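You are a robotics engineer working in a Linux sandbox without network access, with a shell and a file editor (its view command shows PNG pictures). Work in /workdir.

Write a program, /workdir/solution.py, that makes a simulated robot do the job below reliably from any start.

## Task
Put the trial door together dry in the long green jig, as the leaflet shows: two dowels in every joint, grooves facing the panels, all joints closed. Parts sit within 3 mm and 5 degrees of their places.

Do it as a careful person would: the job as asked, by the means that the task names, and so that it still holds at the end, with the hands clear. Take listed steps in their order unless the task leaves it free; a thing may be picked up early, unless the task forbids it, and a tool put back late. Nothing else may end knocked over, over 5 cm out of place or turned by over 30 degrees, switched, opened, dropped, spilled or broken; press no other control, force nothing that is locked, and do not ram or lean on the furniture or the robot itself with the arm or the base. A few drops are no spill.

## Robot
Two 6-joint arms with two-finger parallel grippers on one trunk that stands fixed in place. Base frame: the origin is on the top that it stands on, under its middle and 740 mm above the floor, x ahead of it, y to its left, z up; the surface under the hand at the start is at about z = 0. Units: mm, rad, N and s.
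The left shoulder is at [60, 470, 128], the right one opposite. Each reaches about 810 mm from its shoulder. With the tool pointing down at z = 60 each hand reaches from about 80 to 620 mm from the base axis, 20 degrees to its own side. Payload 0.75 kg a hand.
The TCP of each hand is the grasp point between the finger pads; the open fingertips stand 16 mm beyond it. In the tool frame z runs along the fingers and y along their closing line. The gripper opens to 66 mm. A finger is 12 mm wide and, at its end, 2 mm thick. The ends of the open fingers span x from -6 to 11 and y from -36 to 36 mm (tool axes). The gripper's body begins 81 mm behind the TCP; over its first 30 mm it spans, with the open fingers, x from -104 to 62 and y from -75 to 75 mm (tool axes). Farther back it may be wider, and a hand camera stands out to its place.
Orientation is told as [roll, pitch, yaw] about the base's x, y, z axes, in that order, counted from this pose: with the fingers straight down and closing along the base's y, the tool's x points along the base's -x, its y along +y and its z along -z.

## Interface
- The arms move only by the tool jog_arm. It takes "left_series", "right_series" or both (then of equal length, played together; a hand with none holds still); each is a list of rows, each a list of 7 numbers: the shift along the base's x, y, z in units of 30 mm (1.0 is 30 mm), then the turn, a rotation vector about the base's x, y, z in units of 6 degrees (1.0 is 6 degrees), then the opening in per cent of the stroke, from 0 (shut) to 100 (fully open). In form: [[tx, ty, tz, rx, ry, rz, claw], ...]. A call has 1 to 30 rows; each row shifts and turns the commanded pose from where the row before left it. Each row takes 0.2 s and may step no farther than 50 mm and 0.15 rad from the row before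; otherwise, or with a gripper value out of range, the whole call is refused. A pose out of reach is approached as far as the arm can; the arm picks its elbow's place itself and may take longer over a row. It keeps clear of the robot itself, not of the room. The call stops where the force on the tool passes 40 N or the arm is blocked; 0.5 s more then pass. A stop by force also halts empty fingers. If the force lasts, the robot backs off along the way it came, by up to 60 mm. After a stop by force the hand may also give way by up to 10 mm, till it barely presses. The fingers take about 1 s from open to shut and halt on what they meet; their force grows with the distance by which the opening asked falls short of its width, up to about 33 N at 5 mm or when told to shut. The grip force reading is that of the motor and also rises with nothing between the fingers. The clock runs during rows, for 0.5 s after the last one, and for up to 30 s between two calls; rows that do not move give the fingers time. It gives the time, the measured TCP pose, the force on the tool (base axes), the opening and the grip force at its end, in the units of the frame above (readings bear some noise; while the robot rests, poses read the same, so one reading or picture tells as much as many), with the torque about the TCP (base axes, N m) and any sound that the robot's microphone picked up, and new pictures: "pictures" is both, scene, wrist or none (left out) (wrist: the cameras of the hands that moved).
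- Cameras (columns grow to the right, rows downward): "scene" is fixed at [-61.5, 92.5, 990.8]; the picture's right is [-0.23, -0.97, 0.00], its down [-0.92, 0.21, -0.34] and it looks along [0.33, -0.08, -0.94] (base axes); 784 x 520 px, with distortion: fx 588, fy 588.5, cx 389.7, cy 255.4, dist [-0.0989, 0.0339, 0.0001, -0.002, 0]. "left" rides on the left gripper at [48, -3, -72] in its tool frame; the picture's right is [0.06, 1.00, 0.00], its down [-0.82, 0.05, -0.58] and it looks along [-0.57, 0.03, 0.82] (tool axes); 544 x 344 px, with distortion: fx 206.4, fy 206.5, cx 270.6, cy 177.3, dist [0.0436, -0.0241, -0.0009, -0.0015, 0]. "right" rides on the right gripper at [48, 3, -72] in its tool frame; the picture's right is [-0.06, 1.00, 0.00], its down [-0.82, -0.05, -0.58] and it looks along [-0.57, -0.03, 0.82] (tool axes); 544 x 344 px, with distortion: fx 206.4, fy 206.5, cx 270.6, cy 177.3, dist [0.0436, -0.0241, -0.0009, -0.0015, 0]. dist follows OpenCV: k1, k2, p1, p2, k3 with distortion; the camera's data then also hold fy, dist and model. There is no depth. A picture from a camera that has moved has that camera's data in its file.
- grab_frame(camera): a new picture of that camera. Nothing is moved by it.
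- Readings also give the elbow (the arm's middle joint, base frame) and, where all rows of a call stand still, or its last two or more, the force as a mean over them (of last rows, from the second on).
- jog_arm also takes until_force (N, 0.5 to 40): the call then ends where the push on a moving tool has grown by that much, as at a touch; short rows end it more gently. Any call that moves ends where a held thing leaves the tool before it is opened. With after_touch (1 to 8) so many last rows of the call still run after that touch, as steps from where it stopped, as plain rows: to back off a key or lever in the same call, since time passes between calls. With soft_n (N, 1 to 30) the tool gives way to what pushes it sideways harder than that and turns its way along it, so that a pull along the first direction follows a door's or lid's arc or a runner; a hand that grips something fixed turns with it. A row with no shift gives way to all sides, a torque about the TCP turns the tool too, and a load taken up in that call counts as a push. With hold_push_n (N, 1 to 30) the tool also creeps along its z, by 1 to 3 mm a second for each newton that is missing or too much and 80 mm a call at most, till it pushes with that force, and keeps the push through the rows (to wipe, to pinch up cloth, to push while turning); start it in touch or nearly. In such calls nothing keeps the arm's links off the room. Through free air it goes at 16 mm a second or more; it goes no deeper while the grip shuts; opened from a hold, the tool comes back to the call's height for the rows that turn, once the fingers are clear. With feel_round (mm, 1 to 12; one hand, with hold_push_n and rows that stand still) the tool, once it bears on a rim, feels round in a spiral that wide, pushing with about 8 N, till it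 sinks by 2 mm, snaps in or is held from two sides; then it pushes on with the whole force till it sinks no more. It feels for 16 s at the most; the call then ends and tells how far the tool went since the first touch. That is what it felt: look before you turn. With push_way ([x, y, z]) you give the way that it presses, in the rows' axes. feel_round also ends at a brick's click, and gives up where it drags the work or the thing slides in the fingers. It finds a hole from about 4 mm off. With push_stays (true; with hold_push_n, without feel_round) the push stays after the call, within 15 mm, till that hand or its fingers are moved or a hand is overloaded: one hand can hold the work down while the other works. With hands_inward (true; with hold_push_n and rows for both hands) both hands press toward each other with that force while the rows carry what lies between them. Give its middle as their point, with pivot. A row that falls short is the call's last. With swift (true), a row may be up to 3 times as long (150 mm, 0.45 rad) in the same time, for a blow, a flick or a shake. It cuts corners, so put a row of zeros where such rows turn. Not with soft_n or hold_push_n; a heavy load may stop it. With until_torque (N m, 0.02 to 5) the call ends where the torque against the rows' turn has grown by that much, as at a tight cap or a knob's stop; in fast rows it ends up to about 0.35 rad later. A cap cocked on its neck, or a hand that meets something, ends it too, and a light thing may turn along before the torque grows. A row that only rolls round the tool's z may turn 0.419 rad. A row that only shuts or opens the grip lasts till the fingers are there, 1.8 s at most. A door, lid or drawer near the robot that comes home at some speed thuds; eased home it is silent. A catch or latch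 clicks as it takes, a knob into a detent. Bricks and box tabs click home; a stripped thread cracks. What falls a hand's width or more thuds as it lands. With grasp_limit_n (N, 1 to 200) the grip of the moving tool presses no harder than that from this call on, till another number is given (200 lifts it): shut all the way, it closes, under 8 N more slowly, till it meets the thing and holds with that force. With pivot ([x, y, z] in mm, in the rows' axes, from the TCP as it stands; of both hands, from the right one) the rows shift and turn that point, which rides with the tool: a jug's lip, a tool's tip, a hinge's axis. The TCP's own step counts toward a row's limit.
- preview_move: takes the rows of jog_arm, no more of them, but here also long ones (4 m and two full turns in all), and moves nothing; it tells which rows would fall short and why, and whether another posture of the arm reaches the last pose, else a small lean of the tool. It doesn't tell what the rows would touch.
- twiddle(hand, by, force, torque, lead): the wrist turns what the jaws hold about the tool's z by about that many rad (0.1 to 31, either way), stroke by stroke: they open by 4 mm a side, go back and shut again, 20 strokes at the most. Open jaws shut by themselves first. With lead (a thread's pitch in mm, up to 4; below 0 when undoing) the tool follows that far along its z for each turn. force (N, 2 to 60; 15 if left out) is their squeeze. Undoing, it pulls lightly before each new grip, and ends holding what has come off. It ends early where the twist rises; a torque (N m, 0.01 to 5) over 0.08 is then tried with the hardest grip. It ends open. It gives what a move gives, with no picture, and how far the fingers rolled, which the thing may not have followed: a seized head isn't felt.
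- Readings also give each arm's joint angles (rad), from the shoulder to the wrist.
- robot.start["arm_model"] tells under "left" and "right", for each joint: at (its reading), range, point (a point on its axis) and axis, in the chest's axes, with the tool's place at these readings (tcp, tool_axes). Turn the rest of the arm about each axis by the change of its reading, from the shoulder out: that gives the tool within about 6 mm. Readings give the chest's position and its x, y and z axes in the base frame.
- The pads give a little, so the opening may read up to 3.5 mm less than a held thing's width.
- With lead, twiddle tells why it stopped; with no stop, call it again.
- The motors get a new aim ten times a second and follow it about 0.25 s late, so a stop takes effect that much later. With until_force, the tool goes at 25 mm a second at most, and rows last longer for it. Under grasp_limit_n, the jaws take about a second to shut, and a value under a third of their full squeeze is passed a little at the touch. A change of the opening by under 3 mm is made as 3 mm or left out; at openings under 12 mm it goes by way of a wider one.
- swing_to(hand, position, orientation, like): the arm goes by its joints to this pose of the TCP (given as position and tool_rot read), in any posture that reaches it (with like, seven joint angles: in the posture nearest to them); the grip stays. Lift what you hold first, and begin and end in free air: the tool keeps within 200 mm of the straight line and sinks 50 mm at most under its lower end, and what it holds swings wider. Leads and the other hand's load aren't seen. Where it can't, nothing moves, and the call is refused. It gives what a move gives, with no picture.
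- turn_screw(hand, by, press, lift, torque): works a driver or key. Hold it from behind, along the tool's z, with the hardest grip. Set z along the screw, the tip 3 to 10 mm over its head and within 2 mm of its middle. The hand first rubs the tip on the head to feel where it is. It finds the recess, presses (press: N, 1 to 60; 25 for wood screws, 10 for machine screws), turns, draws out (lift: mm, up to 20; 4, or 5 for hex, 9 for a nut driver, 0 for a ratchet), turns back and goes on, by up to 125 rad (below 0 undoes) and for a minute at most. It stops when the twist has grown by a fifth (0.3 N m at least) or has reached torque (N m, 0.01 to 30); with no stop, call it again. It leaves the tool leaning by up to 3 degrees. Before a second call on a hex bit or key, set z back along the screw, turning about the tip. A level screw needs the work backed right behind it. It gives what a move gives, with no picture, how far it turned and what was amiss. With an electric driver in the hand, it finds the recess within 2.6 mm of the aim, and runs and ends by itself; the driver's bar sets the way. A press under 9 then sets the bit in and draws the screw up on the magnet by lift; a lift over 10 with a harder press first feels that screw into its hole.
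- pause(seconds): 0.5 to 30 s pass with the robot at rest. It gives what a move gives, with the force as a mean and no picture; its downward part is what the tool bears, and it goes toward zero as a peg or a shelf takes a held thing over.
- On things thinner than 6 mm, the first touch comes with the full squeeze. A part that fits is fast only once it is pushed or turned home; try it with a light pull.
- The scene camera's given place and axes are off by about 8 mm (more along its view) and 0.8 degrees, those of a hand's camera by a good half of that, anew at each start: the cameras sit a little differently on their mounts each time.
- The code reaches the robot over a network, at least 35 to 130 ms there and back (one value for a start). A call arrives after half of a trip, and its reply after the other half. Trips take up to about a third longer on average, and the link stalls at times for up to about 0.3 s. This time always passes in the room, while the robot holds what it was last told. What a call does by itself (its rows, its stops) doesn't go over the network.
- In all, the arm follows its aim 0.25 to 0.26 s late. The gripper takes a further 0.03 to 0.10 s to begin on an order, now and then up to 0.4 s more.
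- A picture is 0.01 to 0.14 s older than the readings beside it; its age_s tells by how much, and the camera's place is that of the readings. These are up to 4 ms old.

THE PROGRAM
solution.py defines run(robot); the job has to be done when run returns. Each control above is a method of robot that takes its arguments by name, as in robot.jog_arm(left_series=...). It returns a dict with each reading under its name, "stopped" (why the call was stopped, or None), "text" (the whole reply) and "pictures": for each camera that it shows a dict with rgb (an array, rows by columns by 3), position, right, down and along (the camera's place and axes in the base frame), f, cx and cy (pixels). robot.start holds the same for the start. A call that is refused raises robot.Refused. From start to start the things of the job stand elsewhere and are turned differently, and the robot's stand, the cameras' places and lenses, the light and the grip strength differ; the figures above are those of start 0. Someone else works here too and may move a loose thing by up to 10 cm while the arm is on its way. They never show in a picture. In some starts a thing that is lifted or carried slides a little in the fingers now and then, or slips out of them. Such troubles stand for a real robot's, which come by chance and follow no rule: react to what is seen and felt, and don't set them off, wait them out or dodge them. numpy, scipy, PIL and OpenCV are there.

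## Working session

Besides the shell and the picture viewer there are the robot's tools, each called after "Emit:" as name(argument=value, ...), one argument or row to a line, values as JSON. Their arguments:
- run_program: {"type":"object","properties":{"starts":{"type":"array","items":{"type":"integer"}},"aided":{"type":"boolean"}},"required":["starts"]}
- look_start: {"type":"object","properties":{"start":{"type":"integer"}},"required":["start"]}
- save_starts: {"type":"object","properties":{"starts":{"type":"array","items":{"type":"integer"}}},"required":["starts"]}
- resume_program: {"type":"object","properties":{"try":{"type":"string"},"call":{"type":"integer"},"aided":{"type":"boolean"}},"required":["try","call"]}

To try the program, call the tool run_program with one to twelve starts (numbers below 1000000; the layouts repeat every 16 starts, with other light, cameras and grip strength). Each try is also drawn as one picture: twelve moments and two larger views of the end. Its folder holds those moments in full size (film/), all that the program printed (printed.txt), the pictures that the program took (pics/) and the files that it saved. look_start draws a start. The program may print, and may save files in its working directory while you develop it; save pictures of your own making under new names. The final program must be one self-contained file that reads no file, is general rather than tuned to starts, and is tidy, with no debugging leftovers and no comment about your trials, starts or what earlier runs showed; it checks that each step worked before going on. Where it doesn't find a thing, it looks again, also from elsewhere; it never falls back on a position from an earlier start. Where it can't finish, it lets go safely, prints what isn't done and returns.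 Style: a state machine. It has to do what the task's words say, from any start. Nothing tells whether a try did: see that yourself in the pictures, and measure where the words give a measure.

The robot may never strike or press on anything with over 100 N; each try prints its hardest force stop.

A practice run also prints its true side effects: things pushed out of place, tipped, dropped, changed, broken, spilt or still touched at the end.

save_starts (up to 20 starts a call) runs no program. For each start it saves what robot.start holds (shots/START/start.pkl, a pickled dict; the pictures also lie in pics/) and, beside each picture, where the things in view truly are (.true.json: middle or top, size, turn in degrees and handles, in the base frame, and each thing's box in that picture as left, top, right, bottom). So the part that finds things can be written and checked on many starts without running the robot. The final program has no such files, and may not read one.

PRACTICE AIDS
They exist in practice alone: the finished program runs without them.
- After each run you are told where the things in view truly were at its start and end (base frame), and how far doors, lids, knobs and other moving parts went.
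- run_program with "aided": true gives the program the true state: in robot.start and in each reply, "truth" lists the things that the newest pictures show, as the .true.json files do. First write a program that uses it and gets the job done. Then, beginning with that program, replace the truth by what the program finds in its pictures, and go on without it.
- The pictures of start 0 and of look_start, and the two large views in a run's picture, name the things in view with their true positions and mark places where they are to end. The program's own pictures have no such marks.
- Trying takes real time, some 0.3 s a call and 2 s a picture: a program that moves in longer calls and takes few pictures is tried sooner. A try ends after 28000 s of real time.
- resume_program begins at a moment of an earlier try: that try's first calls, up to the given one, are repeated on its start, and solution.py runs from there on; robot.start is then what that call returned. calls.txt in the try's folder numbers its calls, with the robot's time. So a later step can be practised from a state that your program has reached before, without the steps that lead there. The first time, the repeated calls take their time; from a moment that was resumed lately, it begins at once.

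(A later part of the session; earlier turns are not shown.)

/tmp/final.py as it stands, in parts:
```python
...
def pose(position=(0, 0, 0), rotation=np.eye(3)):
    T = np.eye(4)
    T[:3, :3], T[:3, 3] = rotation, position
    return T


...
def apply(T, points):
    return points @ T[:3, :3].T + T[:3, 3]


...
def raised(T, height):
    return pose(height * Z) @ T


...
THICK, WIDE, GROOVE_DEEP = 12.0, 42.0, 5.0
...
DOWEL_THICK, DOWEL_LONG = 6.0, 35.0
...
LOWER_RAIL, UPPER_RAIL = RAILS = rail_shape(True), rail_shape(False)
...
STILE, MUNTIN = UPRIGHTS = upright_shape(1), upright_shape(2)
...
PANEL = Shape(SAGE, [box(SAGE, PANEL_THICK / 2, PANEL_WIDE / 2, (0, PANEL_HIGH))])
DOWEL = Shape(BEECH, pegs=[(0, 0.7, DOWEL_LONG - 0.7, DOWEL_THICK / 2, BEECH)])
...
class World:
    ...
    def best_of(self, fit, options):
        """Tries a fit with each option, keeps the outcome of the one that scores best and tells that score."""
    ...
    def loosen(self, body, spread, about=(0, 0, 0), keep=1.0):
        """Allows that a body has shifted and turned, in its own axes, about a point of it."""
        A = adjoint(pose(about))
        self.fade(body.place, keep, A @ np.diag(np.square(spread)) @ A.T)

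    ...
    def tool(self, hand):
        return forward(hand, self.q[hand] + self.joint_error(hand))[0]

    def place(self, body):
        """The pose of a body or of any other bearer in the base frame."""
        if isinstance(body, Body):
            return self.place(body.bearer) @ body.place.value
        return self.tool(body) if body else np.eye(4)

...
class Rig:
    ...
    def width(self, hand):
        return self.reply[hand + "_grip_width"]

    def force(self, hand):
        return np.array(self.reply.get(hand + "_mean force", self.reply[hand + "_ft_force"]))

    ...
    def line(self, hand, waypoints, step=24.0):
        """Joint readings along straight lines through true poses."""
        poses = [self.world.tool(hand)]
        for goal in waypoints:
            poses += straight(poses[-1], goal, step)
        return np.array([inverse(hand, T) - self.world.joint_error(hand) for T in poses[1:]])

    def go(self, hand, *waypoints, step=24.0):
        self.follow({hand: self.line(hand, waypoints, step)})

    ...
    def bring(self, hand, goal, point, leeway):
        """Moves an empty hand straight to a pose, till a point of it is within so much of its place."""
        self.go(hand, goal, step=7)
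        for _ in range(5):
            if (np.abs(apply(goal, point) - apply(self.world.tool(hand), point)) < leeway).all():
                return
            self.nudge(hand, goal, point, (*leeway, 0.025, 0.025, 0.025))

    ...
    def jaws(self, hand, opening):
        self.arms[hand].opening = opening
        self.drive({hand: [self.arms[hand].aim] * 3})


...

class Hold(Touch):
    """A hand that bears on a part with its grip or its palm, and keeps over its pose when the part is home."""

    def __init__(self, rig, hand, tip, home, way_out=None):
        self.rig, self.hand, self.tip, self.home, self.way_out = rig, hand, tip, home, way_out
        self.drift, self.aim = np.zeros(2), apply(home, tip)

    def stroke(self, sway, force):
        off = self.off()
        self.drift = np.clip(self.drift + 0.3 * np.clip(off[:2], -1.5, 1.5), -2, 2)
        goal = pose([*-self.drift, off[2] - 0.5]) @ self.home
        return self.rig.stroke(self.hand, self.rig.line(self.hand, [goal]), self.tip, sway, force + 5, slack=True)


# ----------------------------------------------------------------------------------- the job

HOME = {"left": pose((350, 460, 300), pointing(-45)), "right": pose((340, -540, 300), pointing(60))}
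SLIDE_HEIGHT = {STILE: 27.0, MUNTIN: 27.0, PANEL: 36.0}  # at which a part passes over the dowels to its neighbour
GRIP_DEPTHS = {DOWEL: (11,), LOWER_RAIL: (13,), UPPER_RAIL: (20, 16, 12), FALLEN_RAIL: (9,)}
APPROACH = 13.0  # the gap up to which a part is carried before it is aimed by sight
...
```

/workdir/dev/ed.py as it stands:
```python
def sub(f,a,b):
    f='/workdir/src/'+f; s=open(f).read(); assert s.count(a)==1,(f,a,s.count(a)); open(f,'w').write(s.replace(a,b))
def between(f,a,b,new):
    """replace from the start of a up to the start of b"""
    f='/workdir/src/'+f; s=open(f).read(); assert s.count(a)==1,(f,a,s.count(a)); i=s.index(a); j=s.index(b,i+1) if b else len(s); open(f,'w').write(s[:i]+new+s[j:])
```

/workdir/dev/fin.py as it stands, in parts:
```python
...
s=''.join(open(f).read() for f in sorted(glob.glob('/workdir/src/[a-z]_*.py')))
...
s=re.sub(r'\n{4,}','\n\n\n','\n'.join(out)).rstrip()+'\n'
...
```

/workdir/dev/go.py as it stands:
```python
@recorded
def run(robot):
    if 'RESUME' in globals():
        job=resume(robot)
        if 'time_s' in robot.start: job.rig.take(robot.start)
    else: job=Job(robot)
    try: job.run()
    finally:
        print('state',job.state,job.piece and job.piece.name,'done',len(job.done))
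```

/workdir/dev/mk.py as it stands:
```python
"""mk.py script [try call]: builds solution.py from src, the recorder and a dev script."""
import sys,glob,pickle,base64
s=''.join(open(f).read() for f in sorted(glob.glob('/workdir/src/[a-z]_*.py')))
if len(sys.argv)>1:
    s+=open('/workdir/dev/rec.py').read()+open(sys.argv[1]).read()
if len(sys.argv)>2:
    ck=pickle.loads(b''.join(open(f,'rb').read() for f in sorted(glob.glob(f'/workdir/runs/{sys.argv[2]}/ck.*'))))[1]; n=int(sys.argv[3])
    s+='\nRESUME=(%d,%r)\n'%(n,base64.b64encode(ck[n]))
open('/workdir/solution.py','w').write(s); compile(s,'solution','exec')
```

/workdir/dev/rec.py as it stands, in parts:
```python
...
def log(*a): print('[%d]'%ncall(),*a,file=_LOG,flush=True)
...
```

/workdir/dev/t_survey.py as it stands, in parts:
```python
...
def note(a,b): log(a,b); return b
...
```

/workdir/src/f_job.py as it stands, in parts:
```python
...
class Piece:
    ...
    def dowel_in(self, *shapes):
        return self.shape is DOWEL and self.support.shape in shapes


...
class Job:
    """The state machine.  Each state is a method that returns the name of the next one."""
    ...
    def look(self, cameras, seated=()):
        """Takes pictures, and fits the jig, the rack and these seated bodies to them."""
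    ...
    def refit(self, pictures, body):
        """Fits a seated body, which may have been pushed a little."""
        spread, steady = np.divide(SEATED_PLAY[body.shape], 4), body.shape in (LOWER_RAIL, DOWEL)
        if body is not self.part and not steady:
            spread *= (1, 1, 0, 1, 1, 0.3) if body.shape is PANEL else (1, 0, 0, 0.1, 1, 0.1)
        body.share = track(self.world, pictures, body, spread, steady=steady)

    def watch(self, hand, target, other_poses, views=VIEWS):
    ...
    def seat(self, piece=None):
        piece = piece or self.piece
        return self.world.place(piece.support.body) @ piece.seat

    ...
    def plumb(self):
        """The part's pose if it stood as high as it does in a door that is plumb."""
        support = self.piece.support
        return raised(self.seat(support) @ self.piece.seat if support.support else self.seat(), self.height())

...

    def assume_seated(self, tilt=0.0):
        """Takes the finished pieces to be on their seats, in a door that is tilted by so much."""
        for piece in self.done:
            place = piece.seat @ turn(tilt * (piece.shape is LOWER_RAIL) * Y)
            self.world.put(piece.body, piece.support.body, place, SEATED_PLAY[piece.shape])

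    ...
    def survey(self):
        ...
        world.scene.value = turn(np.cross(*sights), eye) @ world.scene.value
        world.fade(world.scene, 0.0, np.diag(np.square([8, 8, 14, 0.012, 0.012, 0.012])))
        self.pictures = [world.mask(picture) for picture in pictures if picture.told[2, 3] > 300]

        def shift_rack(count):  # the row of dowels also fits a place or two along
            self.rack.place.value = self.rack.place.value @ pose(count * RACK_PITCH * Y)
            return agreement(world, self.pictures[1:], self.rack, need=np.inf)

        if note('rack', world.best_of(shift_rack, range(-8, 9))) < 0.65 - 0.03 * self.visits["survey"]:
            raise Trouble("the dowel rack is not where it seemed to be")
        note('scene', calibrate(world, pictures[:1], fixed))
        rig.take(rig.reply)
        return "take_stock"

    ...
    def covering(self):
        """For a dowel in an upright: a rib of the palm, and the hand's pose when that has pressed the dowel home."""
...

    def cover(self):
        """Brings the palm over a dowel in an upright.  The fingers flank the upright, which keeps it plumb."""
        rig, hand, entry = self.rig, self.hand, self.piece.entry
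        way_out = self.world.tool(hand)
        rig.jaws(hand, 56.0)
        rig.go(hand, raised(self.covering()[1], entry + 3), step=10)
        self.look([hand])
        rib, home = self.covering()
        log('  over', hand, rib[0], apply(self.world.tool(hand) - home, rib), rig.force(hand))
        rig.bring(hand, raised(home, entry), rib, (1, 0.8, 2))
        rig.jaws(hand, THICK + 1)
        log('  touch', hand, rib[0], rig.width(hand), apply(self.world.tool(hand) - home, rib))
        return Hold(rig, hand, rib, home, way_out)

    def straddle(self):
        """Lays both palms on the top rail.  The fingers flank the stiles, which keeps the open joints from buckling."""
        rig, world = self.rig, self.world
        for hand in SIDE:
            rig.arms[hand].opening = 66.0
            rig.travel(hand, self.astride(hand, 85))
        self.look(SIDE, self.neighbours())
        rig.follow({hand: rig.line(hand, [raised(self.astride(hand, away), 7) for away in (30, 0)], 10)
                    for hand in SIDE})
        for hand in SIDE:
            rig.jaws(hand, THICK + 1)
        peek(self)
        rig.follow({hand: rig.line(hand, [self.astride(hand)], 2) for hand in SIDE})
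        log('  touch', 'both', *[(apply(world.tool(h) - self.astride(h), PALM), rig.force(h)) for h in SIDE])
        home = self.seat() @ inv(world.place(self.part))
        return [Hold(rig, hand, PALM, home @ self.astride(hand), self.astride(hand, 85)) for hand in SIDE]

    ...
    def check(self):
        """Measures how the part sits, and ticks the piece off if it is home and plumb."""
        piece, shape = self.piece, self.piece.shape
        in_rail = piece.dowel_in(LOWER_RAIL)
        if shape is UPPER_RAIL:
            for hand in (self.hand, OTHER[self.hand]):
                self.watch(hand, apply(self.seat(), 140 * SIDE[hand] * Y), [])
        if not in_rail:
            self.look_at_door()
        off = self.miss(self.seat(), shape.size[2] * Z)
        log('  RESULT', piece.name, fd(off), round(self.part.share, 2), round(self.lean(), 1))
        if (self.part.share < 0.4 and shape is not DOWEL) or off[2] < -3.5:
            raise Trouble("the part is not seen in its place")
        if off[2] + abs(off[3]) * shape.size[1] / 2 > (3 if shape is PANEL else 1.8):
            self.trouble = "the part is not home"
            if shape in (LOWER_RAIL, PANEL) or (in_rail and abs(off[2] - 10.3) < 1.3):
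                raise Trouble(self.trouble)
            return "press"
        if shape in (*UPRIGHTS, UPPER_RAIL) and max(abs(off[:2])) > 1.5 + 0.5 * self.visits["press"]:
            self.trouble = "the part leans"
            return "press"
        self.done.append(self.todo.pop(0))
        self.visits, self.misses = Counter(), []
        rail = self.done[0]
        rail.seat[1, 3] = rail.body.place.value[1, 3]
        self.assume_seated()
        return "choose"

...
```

View /workdir/pics/a.png

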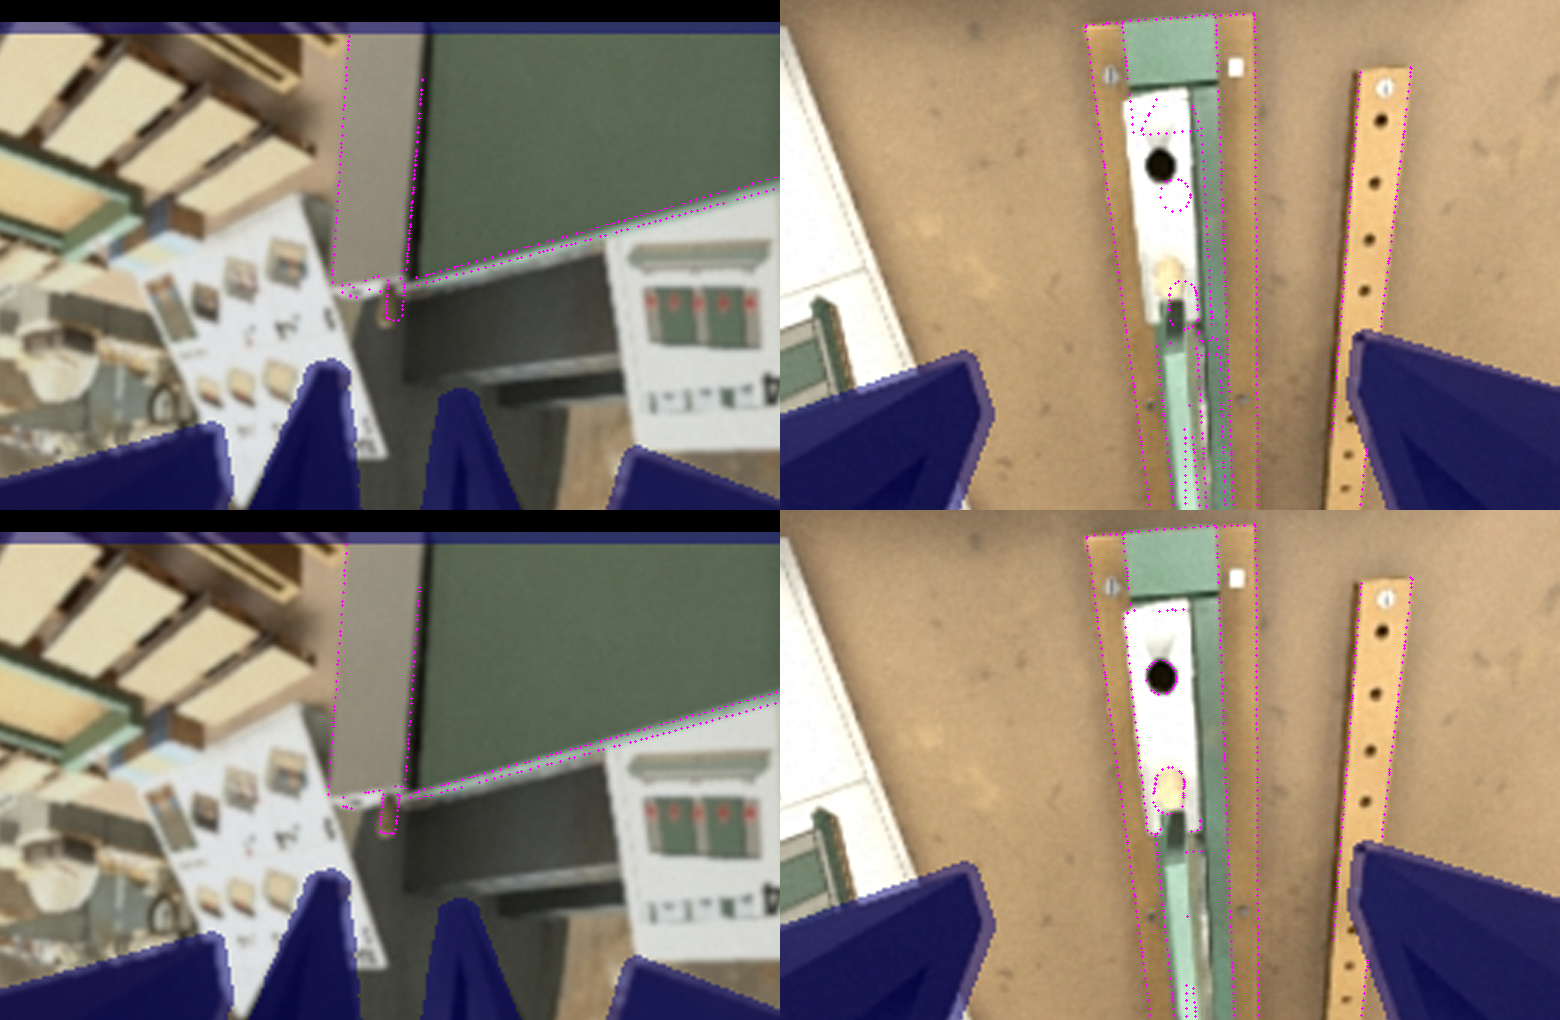

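```bash
cd /workdir && cat > /tmp/e.py <<'EOF'
exec(open('/workdir/dev/ed.py').read())
between('e_motion.py','class Hold(Touch):',None,'''class Hold(Touch):
    """A hand that bears on a part with its grip or its palm, and keeps over its pose when the part is home.

    It meets a part that leans along the door where that is, and draws it plumb once it bears on it.
    """

    def __init__(self, rig, hand, tip, home, way_out=None, lean=0.0):
        self.rig, self.hand, self.tip, self.home, self.way_out, self.lean = rig, hand, tip, home, way_out, lean
        self.drift, self.aim, self.height = np.zeros(2), apply(home, tip), np.inf

    def stroke(self, sway, force):
        off = self.off() - self.lean * Y
        self.drift = np.clip(self.drift + 0.3 * np.clip(off[:2], -1.5, 1.5), -2, 2)
        if off[2] > self.height - 4 or off[2] < 2:
            self.lean -= np.clip(self.lean, -2, 2)
        self.height = off[2]
        goal = pose(np.append(-self.drift, off[2] - 0.5) + self.lean * Y) @ self.home
        return self.rig.stroke(self.hand, self.rig.line(self.hand, [goal]), self.tip, sway, force + 5, slack=True)
''')
between('f_job.py','    def cover(self):','    def straddle(','''    def cover(self):
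        """Brings the palm over a dowel in an upright.  The fingers flank the upright, which keeps it plumb."""
        rig, hand, way_out = self.rig, self.hand, self.world.tool(self.hand)
        over = pose((0, self.splay(), self.piece.entry))
        rig.jaws(hand, 56.0)
        rig.go(hand, raised(over @ self.covering()[1], 3), step=10)
        self.look([hand])
        rib, home = self.covering()
        log('  over', hand, rib[0], apply(self.world.tool(hand) - home, rib), rig.force(hand), round(over[1, 3], 1))
        rig.bring(hand, over @ home, rib, (1, 0.8, 2))
        rig.jaws(hand, THICK + 1)
        log('  touch', hand, rib[0], rig.width(hand), apply(self.world.tool(hand) - home, rib))
        return Hold(rig, hand, rib, home, way_out, over[1, 3])

''')
sub('f_job.py','''    def assume_seated(self''','''    def splay(self):
        """How far the upright that the present dowel is in leans along the door, at the dowel's top."""
        return apply(self.seat() - self.seat(self.piece.support) @ self.piece.seat, DOWEL_LONG * Z)[1]

    def assume_seated(self''')
sub('f_job.py','''        if body is not self.part and not steady:
            spread *= (1, 1, 0, 1, 1, 0.3) if body.shape is PANEL else (1, 0, 0, 0.1, 1, 0.1)
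''','''        if body is not self.part and not steady:
            splay = 0.4 if body is self.piece.support.body else 0.1
            spread *= (1, 1, 0, 1, 1, 0.3) if body.shape is PANEL else (1, 0, 0, splay, 1, 0.1)
''')
sub('f_job.py','''        in_rail = piece.dowel_in(LOWER_RAIL)
        if shape is UPPER_RAIL:''','''        in_rail, in_upright = piece.dowel_in(LOWER_RAIL), piece.dowel_in(*UPRIGHTS)
        if in_upright:
            self.world.loosen(piece.support.body, (0, 0, 0, 0.01, 0.01, 0))
        if shape is UPPER_RAIL:''')
sub('f_job.py','''        if shape in (*UPRIGHTS, UPPER_RAIL) and max(abs(off[:2])) > 1.5 + 0.5 * self.visits["press"]:
''','''        lean = abs(note('  splay', self.splay())) - 0.7 if in_upright else max(abs(off[:2])) * (shape in (*UPRIGHTS, UPPER_RAIL))
        if lean > 1.5 + 0.5 * self.visits["press"]:
''')
EOF
python3 /tmp/e.py; python3 dev/fin.py /tmp/final.py; cat dev/go4.py dev/go5.py; python3 dev/mk.py dev/go.py 066_start96 861
```

```text
undefined: {'note'}
unused: set()
attributes never read: set()
long 1886 129 lean = abs(note('  splay', self.splay())) - 0.7 if in_upright else max
2075 lines 107946 bytes
@recorded
def run(robot):
    if robot.start.get('time_s',1)>0.5:
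        job=resume(robot)
        if 'time_s' in robot.start: job.rig.take(robot.start)
        job.todo=job.todo[:1]
    else: job=Job(robot)
    try: job.run()
    finally:
        print('state',job.state,job.piece and job.piece.name,'done',len(job.done))
@recorded
def run(robot):
    job=resume(robot)
    if 'time_s' in robot.start: job.rig.take(robot.start)
    rig,w,hand=job.rig,job.world,job.hand
    A=1.5*DEG
    job.settle(lambda:job.ajar(-0.5,25+31*A,A),0*Z,(0.8,1.2))
    rig.sweep(hand,rig.sink(hand,job.in_tool(),job.height()-17),job.in_tool())
    hold=Hold(rig,hand,FINGERTIP,job.tool_for(job.ajar(-1,0,0)))
    rig.drive({hand:hold.stroke((0,1.5),8)})
    rig.relax(hand); job.look_at_load(3); log('SEEN',fd(job.miss(job.seat())))
    job.todo=job.todo[:1]; job.state='release'; PATIENCE['press']=2; PATIENCE['regrip']=0
    Job.inspect=lambda s:"report"
    job.run()
```

```bash
cd /workdir && cat > /tmp/e.py <<'EOF'
exec(open('/workdir/dev/ed.py').read())
between('f_job.py',"        lean = abs(note('  splay'",'            self.trouble = "the part leans"','''        lean = abs(self.splay()) - 0.7 if in_upright else max(abs(off[:2]))
        if in_upright: log('  splay', round(self.splay(), 1), round(piece.support.body.share, 2))
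        if shape not in (LOWER_RAIL, PANEL) and lean > 1.5 + 0.5 * self.visits["press"]:
''')
EOF
python3 /tmp/e.py; python3 dev/fin.py /tmp/final.py; python3 dev/mk.py dev/go.py 066_start96 861; sed -n 858,865p runs/066_start96/calls.txt | cut -c1-120
```

```text
undefined: {'note'}
unused: set()
attributes never read: set()
2075 lines 107929 bytes
858 1979.7 s jog_arm
859 1980.5 s swing_to
860 1981.9 s jog_arm
861 1983.6 s jog_arm
862 1985.8 s jog_arm
863 1988.8 s jog_arm
864 1988.8 s grab_frame
865 1990.3 s jog_arm
```

Emit:
resume_program(
  try="066_start96",
  call=861,
)

```text
start 96: the program ran to its end; ended at 2381 s after 155 calls; force stops 0; side effects: none; picture: runs/067_start96/film.png
truly, at the start (base frame, mm): 
truly, at the end (base frame, mm): white door stile middle [320.0, 0.0, 33.0], turned -90.0 degrees; white door stile middle [320.0, 1.0, 255.0], turned -90.0 degrees; white end rail middle [320.0, 152.0, 144.0], turned -90.0 degrees; white middle rail middle [320.0, 0.0, 144.0], turned 90.0 degrees; white end rail middle [320.0, -152.0, 144.0], turned 90.0 degrees; green door panel middle [320.0, 76.0, 144.0], turned 90.0 degrees; green door panel middle [320.0, -76.0, 144.0], turned 90.0 degrees; bored rail middle [355.0, -534.0, 26.0], turned -90.0 degrees; bored rail middle [296.0, -531.0, 26.0], turned -90.0 degrees; bored rail middle [414.0, -529.0, 26.0], turned -89.0 degrees; bored rail middle [237.0, -534.0, 26.0], turned -90.0 degrees; bored rail middle [473.0, -535.0, 26.0], turned -89.0 degrees; blue-taped backing block middle [492.0, -770.0, 21.0], turned 90.0 degrees; leaflet middle [649.0, -770.0, 133.0], turned -90.0 degrees
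The door is together.
state None top rail done 19
```

```bash
cd /workdir; dev/lr 067_start96 861 945 150 | grep -v nudge; cat dev/fin.py | head -40
```

```text
[861] ## press dowel in the right stile t=1984
[864] look [0.81 0.78]
[864] over right -11.1 [ 1.79 -6.27 24.17] [5.44 7.31 3.34] -4.9
[866] touch right -11.1 12.5 [ 0.31 -4.47 21.03]
[867] press 10 [0.8 1.1] r [ 0.14 -5.03 14.06] [-2. -2. 1.]
[868] press 10 [0.8 1.1] r [ 0.43 -4.5 9.42] [0. 1. 8.]
[869] press 10 [0.8 1.1] r [-0.03 -4.78 7.55] [ 2. 3. 12.]
[870] press 14 [0.8 1.1] r [-0.3 -3.2 3. ] [ 1. 2. 12.]
[871] press 18 [0.8 1.1] r [-0.33 -2.77 -0.06] [ 0. 1. 15.]
[872] press 18 [0.8 1.1] r [-0.33 -1.39 -0.52] [ 1. 2. 20.]
[873] press 18 [0.8 1.1] r [-1.07 -1.1 -0.42] [-3. -1. 18.]
[875] left at [-0.93 -1.12 -0.35] 12.5
[878] ## check dowel in the right stile t=2047
[880] look [0.82 0.76 0. 0.9 0.79 0.85]
[880] look door 0.85
[880] RESULT dowel in the right stile [-0.22 -0.34 0.21 0.53 -0.34 0. ] 0.85 -4.5
[880] splay -2.0 0.9
[880] ## choose dowel in the right stile t=2047
[880] grip right 11 0 0 4.7 64
[880] ## reach dowel in the right stile t=2047
[884] look [0.89 0.55]
[884] look part 0.86
[884] ## grasp dowel in the right stile t=2061
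[887] width 4.6 25.1
[887] ## hoist dowel in the right stile t=2067
[890] look [0.9 0.51]
[890] look load 0.69
[890] held 55 [ 0.02 2.03 -0.24 0.92 0.02 -0. ]
[890] ## carry dowel in the right stile t=2071
[892] watch left 250 45 72 12
[896] look [0.73 0.73 0. 0.68]
[896] look load 0.89
[896] held [ 0.04 2.07 -0.11 1.05 -0.03 -0. ]
[896] ## poise dowel in the right stile t=2086
[899] look [0.78 0.74 0. 0.66]
[899] look load 0.73
[899] align [ 0.42 -0.31 0.01 -0.66 0.69 -0.07]
[899] ## lower dowel in the right stile t=2088
[900] lower [ 0.77 0.23 19.11 -0.84 0.7 -0.11] [-2.56 -2.95 1.34]
[901] lower () [ 1.8 0.82 16.8 -1.07 0.97 -0.23] [-3.02 -3.7 4.92]
[901] ## push dowel in the right stile t=2093
[903] ## release dowel in the right stile t=2096
[905] ## press dowel in the right stile t=2099
[908] look [0.86 0.77]
[908] over right 12.6 [-1.57 -3.33 23.09] [1.31 1.19 3.6 ] -1.9
[911] touch right 12.6 13.5 [-0.01 -2.01 20.85]
[912] press 10 [0.8 1.1] r [-0.01 -1.95 16.25] [2. 3. 9.]
[913] press 10 [0.8 1.1] r [ 0.23 -1.66 14.9 ] [ 4. 4. 15.]
[914] press 14 [0.8 1.1] r [ 0.08 -0.99 13.75] [ 2. 1. 16.]
[915] press 18 [0.8 1.1] r [ 0.13 -0.44 13.66] [ 1. -0. 18.]
[916] press 21 [0.8 1.1] r [ 0.4 -0.72 12.64] [ 2. 1. 21.]
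[917] press 24 [0.8 1.1] r [-0.6 -1.04 10.57] [-2. -3. 19.]
[918] press 27 [0.8 1.1] r [ 0.65 -0.14 5.65] [-0. -1. 20.]
[919] press 27 [0.8 1.1] r [ 0.05 0.02 -0.53] [ 4. 3. 24.]
[920] press 27 [0.8 1.1] r [ 0.49 -0.39 -0.47] [ 2. 2. 28.]
[922] left at [ 0.38 -0.53 -0.5 ] 13.5
[925] ## check dowel in the right stile t=2177
[927] look [0.77 0.73 0. 0.83 0.84]
[927] look door 0.84
[927] RESULT dowel in the right stile [ 0.03 0.21 0.37 -0.32 0.03 0. ] 0.84 0.1
[927] splay -0.1 0.83
[927] ## choose dowel in the right stile t=2177
[927] grip right 20 0 21 13.8 33
[927] grip right 20 0 24 13.6 41
[927] grip right 20 0 27 13.5 47
[927] ## reach top rail t=2177
[931] look [0.82 0. ]
[931] look part 0.93
[931] ## grasp top rail t=2193
[933] width 11.6 24.7
[933] ## hoist top rail t=2197
[936] look [0.68 0.62]
[936] look load 0.83
[936] tops [array([0., 0., 0.]), array([0., 0., 0.]), array([0., 0., 0.])]
[936] held 145 [-0.13 -0.93 0.82 0.2 -0.08 -0.01]
[936] ## carry top rail t=2202
[939] watch left 180 45 48 12
[942] look [0.8 0.79 0.56 0. 0. 0. 0. 0. 0. 0.48 0. 0.9 0.9 0.63 0.54 0.87 0. 0.55 0. 0. ]
[942] look load 0.87
[942] tops [array([0., 0., 0.]), array([ 0.22, -0.38, 0.09]), array([0.59, 0.33, 0.06])]
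[942] watch left 150 57 48 34
[945] look [0.83 0.88 0.55 0. 0. 0. 0. 0. 0. 0.2 0. 0.78 0.98 0.64 0.56 0.67 0. 0. 0. 0. ]
[945] look load 0.89
[945] tops [array([0., 0., 0.]), array([ 0.5 , -0.48, 0.12]), array([0.58, 0.25, 0.08])]
[945] held [-0.06 -0.61 0.97 -0.01 0.02 -0.02]
[945] ## poise top rail t=2224
"""fin.py [out]: builds the final solution from src, without the development statements."""
import sys,glob,re,ast,builtins
s=''.join(open(f).read() for f in sorted(glob.glob('/workdir/src/[a-z]_*.py')))
out=[]
for l in s.split('\n'):
    if re.match(r'\s*(if .*: )?(log|save|peek)\(',l): continue
    l=re.sub(r"note\('\w+', (.*)\)( < [\d.]+|)$",r'\1\2',l)
    l=re.sub(r"wider\(body, caution, (.*)\)\[1\]$",r'\1[1]',l)
    out.append(l)
s=re.sub(r'\n{4,}','\n\n\n','\n'.join(out)).rstrip()+'\n'
tree=ast.parse(s)
loads={n.id for n in ast.walk(tree) if isinstance(n,ast.Name) and isinstance(n.ctx,ast.Load)}
attrs={n.attr for n in ast.walk(tree) if isinstance(n,ast.Attribute) and isinstance(n.ctx,ast.Load)}
strings={n.value for n in ast.walk(tree) if isinstance(n,ast.Constant) and isinstance(n.value,str)}
bound={n.id for n in ast.walk(tree) if isinstance(n,ast.Name) and isinstance(n.ctx,ast.Store)}|{n.name for n in ast.walk(tree) if isinstance(n,(ast.FunctionDef,ast.ClassDef))}|{n.arg for n in ast.walk(tree) if isinstance(n,ast.arg)}|{(n.asname or n.name) for n in ast.walk(tree) if isinstance(n,ast.alias)}|{n.name for n in ast.walk(tree) if isinstance(n,ast.ExceptHandler)}
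print('undefined:',loads-bound-set(dir(builtins)))
print('unused:',{b for b in bound-loads-attrs-strings if b and b not in('_','__init__')})
print('attributes never read:',{n.attr for n in ast.walk(tree) if isinstance(n,ast.Attribute) and isinstance(n.ctx,ast.Store)}-attrs)
for f in ast.walk(tree):
    if isinstance(f,ast.FunctionDef):
        st={n.id for n in ast.walk(f) if isinstance(n,ast.Name) and isinstance(n.ctx,ast.Store)}|{a.arg for a in f.args.args}
        ld={n.id for n in ast.walk(f) if isinstance(n,ast.Name) and isinstance(n.ctx,ast.Load)}
        if st-ld-{'_','self'}: print('unused in',f.name,st-ld-{'_','self'})
for i,l in enumerate(s.split('\n'),1):
    if len(l)>120: print('long',i,len(l),l.strip()[:70])
print(len(s.split('\n')),'lines',len(s),'bytes')
open(sys.argv[1] if len(sys.argv)>1 else '/workdir/solution.py','w').write(s)
```

```bash
cd /workdir && cat > /tmp/e.py <<'EOF'
exec(open('/workdir/dev/ed.py').read())
sub('f_job.py',"""        if note('rack', world.best_of(shift_rack, range(-8, 9))) < 0.65 - 0.03 * self.visits["survey"]:
""","""        score = note('rack', world.best_of(shift_rack, range(-8, 9)))
        if score < 0.65 - 0.03 * self.visits["survey"]:
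""")
EOF
python3 /tmp/e.py; python3 dev/fin.py /tmp/final.py; cat > dev/go7.py <<'EOF'
def _stop(self):
    w=self.world; J=inv(w.place(self.jig)); names={v:k for k,v in globals().items() if isinstance(v,Shape)}
    def one(b):
        T=J@w.place(b); s='%s(%d,%d,%d'%(names[b.shape][:2],*np.round(T[:3,3]))
        return s+(' g%+d)'%round(T[1,1]) if b.shape is STILE else ')')
    print(*sorted(one(b) for b in w.bodies[1:] if b.shape is not DOWEL))
Job.choose=_stop
@recorded
def run(robot):
    Job(robot).run()
EOF
python3 dev/mk.py dev/go7.py
```

```text
undefined: set()
unused: set()
attributes never read: set()
2076 lines 107937 bytes
```

Emit:
run_program(
  starts=[1008,1009,1010,1011,1012,1013,1014,1015,1016,1017,1018,1019],
)

```text
start 1008: the program ran to its end; ended at 84 s after 32 calls; force stops 0; side effects: none; picture: runs/068_start1008/film.png
truly, at the start (base frame, mm): 
truly, at the end (base frame, mm): 
LO(46,249,8) MU(19,335,8) PA(29,-319,3) PA(29,-371,5) RA(-100,0,0) ST(-55,335,8 g-1) ST(95,335,8 g+1) UP(46,-248,6)

start 1009: the program ran to its end; ended at 83 s after 31 calls; force stops 0; side effects: none; picture: runs/068_start1009/film.png
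truly, at the start (base frame, mm): 
truly, at the end (base frame, mm): 
LO(83,100,0) MU(21,334,6) PA(31,-318,4) PA(32,-375,6) RA(-99,0,0) ST(-55,335,5 g-1) ST(96,335,5 g+1) UP(47,-249,5)

start 1010: the program ran to its end; ended at 84 s after 32 calls; force stops 0; side effects: none; picture: runs/068_start1010/film.png
truly, at the start (base frame, mm): 
truly, at the end (base frame, mm): 
LO(148,26,4) MU(20,334,7) PA(30,-317,6) PA(30,-374,6) RA(-100,0,0) ST(-55,335,7 g-1) ST(96,335,7 g+1) UP(46,-249,6)

start 1011: the program ran to its end; ended at 83 s after 32 calls; force stops 0; side effects: none; picture: runs/068_start1011/film.png
truly, at the start (base frame, mm): 
truly, at the end (base frame, mm): 
LO(84,87,2) MU(19,334,7) PA(30,-317,5) PA(32,-375,7) RA(-100,0,0) ST(-55,335,7 g-1) ST(96,335,6 g+1) UP(47,-248,5)

start 1012: the program ran to its end; ended at 84 s after 32 calls; force stops 0; side effects: none; picture: runs/068_start1012/film.png
truly, at the start (base frame, mm): 
truly, at the end (base frame, mm): 
LO(-8,217,2) MU(19,333,8) PA(29,-316,5) PA(30,-373,7) RA(-100,-1,0) ST(-56,333,7 g-1) ST(95,335,7 g+1) UP(46,-248,6)

start 1013: the program ran to its end; ended at 84 s after 31 calls; force stops 0; side effects: none; picture: runs/068_start1013/film.png
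truly, at the start (base frame, mm): 
truly, at the end (base frame, mm): 
LO(138,-35,3) MU(20,334,6) PA(29,-314,6) PA(31,-374,8) RA(-100,0,0) ST(-55,335,5 g-1) ST(96,335,5 g+1) UP(46,-249,6)

start 1014: the program ran to its end; ended at 86 s after 32 calls; force stops 0; side effects: none; picture: runs/068_start1014/film.png
truly, at the start (base frame, mm): 
truly, at the end (base frame, mm): 
LO(-189,145,3) MU(21,335,6) PA(30,-316,4) PA(30,-370,5) RA(-100,0,0) ST(-55,335,6 g-1) ST(96,336,6 g+1) UP(46,-248,6)

start 1015: the program ran to its end; ended at 82 s after 31 calls; force stops 0; side effects: none; picture: runs/068_start1015/film.png
truly, at the start (base frame, mm): 
truly, at the end (base frame, mm): 
LO(134,-42,4) MU(20,334,6) PA(30,-317,7) PA(31,-373,4) RA(-100,0,0) ST(-55,334,6 g-1) ST(96,335,6 g+1) UP(46,-248,7)

start 1016: the program ran to its end; ended at 86 s after 31 calls; force stops 0; side effects: none; picture: runs/068_start1016/film.png
truly, at the start (base frame, mm): 
truly, at the end (base frame, mm): 
LO(98,120,3) MU(20,334,6) PA(30,-317,6) PA(30,-372,6) RA(-100,0,0) ST(-55,334,6 g-1) ST(96,335,5 g+1) UP(46,-249,6)

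start 1017: the program ran to its end; ended at 82 s after 31 calls; force stops 0; side effects: none; picture: runs/068_start1017/film.png
truly, at the start (base frame, mm): 
truly, at the end (base frame, mm): 
LO(47,249,6) MU(21,334,6) PA(30,-317,4) PA(30,-372,5) RA(-99,0,-1) ST(-54,336,5 g-1) ST(96,336,6 g+1) UP(46,-248,6)

start 1018: the program ran to its end; ended at 85 s after 32 calls; force stops 0; side effects: none; picture: runs/068_start1018/film.png
truly, at the start (base frame, mm): 
truly, at the end (base frame, mm): 
LO(146,-3,3) MU(20,334,7) PA(30,-317,6) PA(30,-373,8) RA(-100,0,0) ST(-55,335,7 g-1) ST(96,336,6 g+1) UP(46,-248,6)

start 1019: the program ran to its end; ended at 85 s after 31 calls; force stops 0; side effects: none; picture: runs/068_start1019/film.png
truly, at the start (base frame, mm): 
truly, at the end (base frame, mm): 
LO(-182,-13,1) MU(20,334,7) PA(30,-317,6) PA(30,-373,6) RA(-100,0,0) ST(-55,335,7 g-1) ST(95,335,6 g+1) UP(46,-248,6)
```

```bash
cd /workdir && python3 dev/mk.py dev/go.py && rm -rf /tmp/src_069 && cp -r src /tmp/src_069; grep -hE "TROUBLE" runs/068_*/log.txt; for d in runs/068_*; do grep -hE "calibrated|\] rack|\] scene" $d/log.txt | awk '{printf "%s %.2f ", $2, $3}'; grep -h bores $d/log.txt; done
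```

```text
calibrated 0.82 calibrated 0.79 rack 0.77 scene 0.87 [32] bores [0.99 0.36] ends [[0.36, 1.0], [0.58, 0.97], [0.51, 0.44]]
calibrated 0.83 calibrated 0.79 rack 0.77 scene 0.88 [31] bores [0.33 0.98] ends [[0.58, 1.0], [0.31, 1.0], [0.41, 0.39]]
calibrated 0.85 calibrated 0.86 rack 0.81 scene 0.92 [32] bores [0.56 0.98] ends [[0.33, 1.0], [0.57, 0.99], [0.34, 0.45]]
calibrated 0.85 calibrated 0.82 rack 0.74 scene 0.88 [32] bores [0.21 0.99] ends [[0.36, 1.0], [0.36, 0.49], [0.56, 0.99]]
calibrated 0.81 calibrated 0.80 rack 0.84 scene 0.84 [32] bores [1.   0.48] ends [[0.34, 1.0], [0.96, 0.59], [0.46, 0.48]]
calibrated 0.86 calibrated 0.85 rack 0.81 scene 0.82 [31] bores [0.99 0.34] ends [[0.36, 1.0], [0.58, 0.99], [0.48, 0.3]]
calibrated 0.83 calibrated 0.76 rack 0.80 scene 0.85 [32] bores [0.99 0.41] ends [[0.35, 1.0], [0.54, 0.97], [0.37, 0.47]]
calibrated 0.82 calibrated 0.78 rack 0.84 scene 0.87 [31] bores [0.99 0.45] ends [[0.37, 1.0], [0.99, 0.57], [0.5, 0.4]]
calibrated 0.85 calibrated 0.81 rack 0.83 scene 0.91 [31] bores [0.28 1.  ] ends [[0.36, 1.0], [0.41, 0.25], [0.55, 0.98]]
calibrated 0.85 calibrated 0.83 rack 0.82 scene 0.88 [31] bores [0.98 0.21] ends [[0.35, 1.0], [0.53, 0.99], [0.33, 0.55]]
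calibrated 0.86 calibrated 0.82 rack 0.78 scene 0.87 [32] bores [0.36 0.99] ends [[0.3400000035762787, 0.9900000095367432], [0.5699999928474426, 0.9800000190734863], [0.2199999988079071, 0.5099999904632568]]
calibrated 0.83 calibrated 0.81 rack 0.74 scene 0.88 [31] bores [0.99 0.35] ends [[0.56, 0.94], [0.33, 1.0], [0.39, 0.44]]
```

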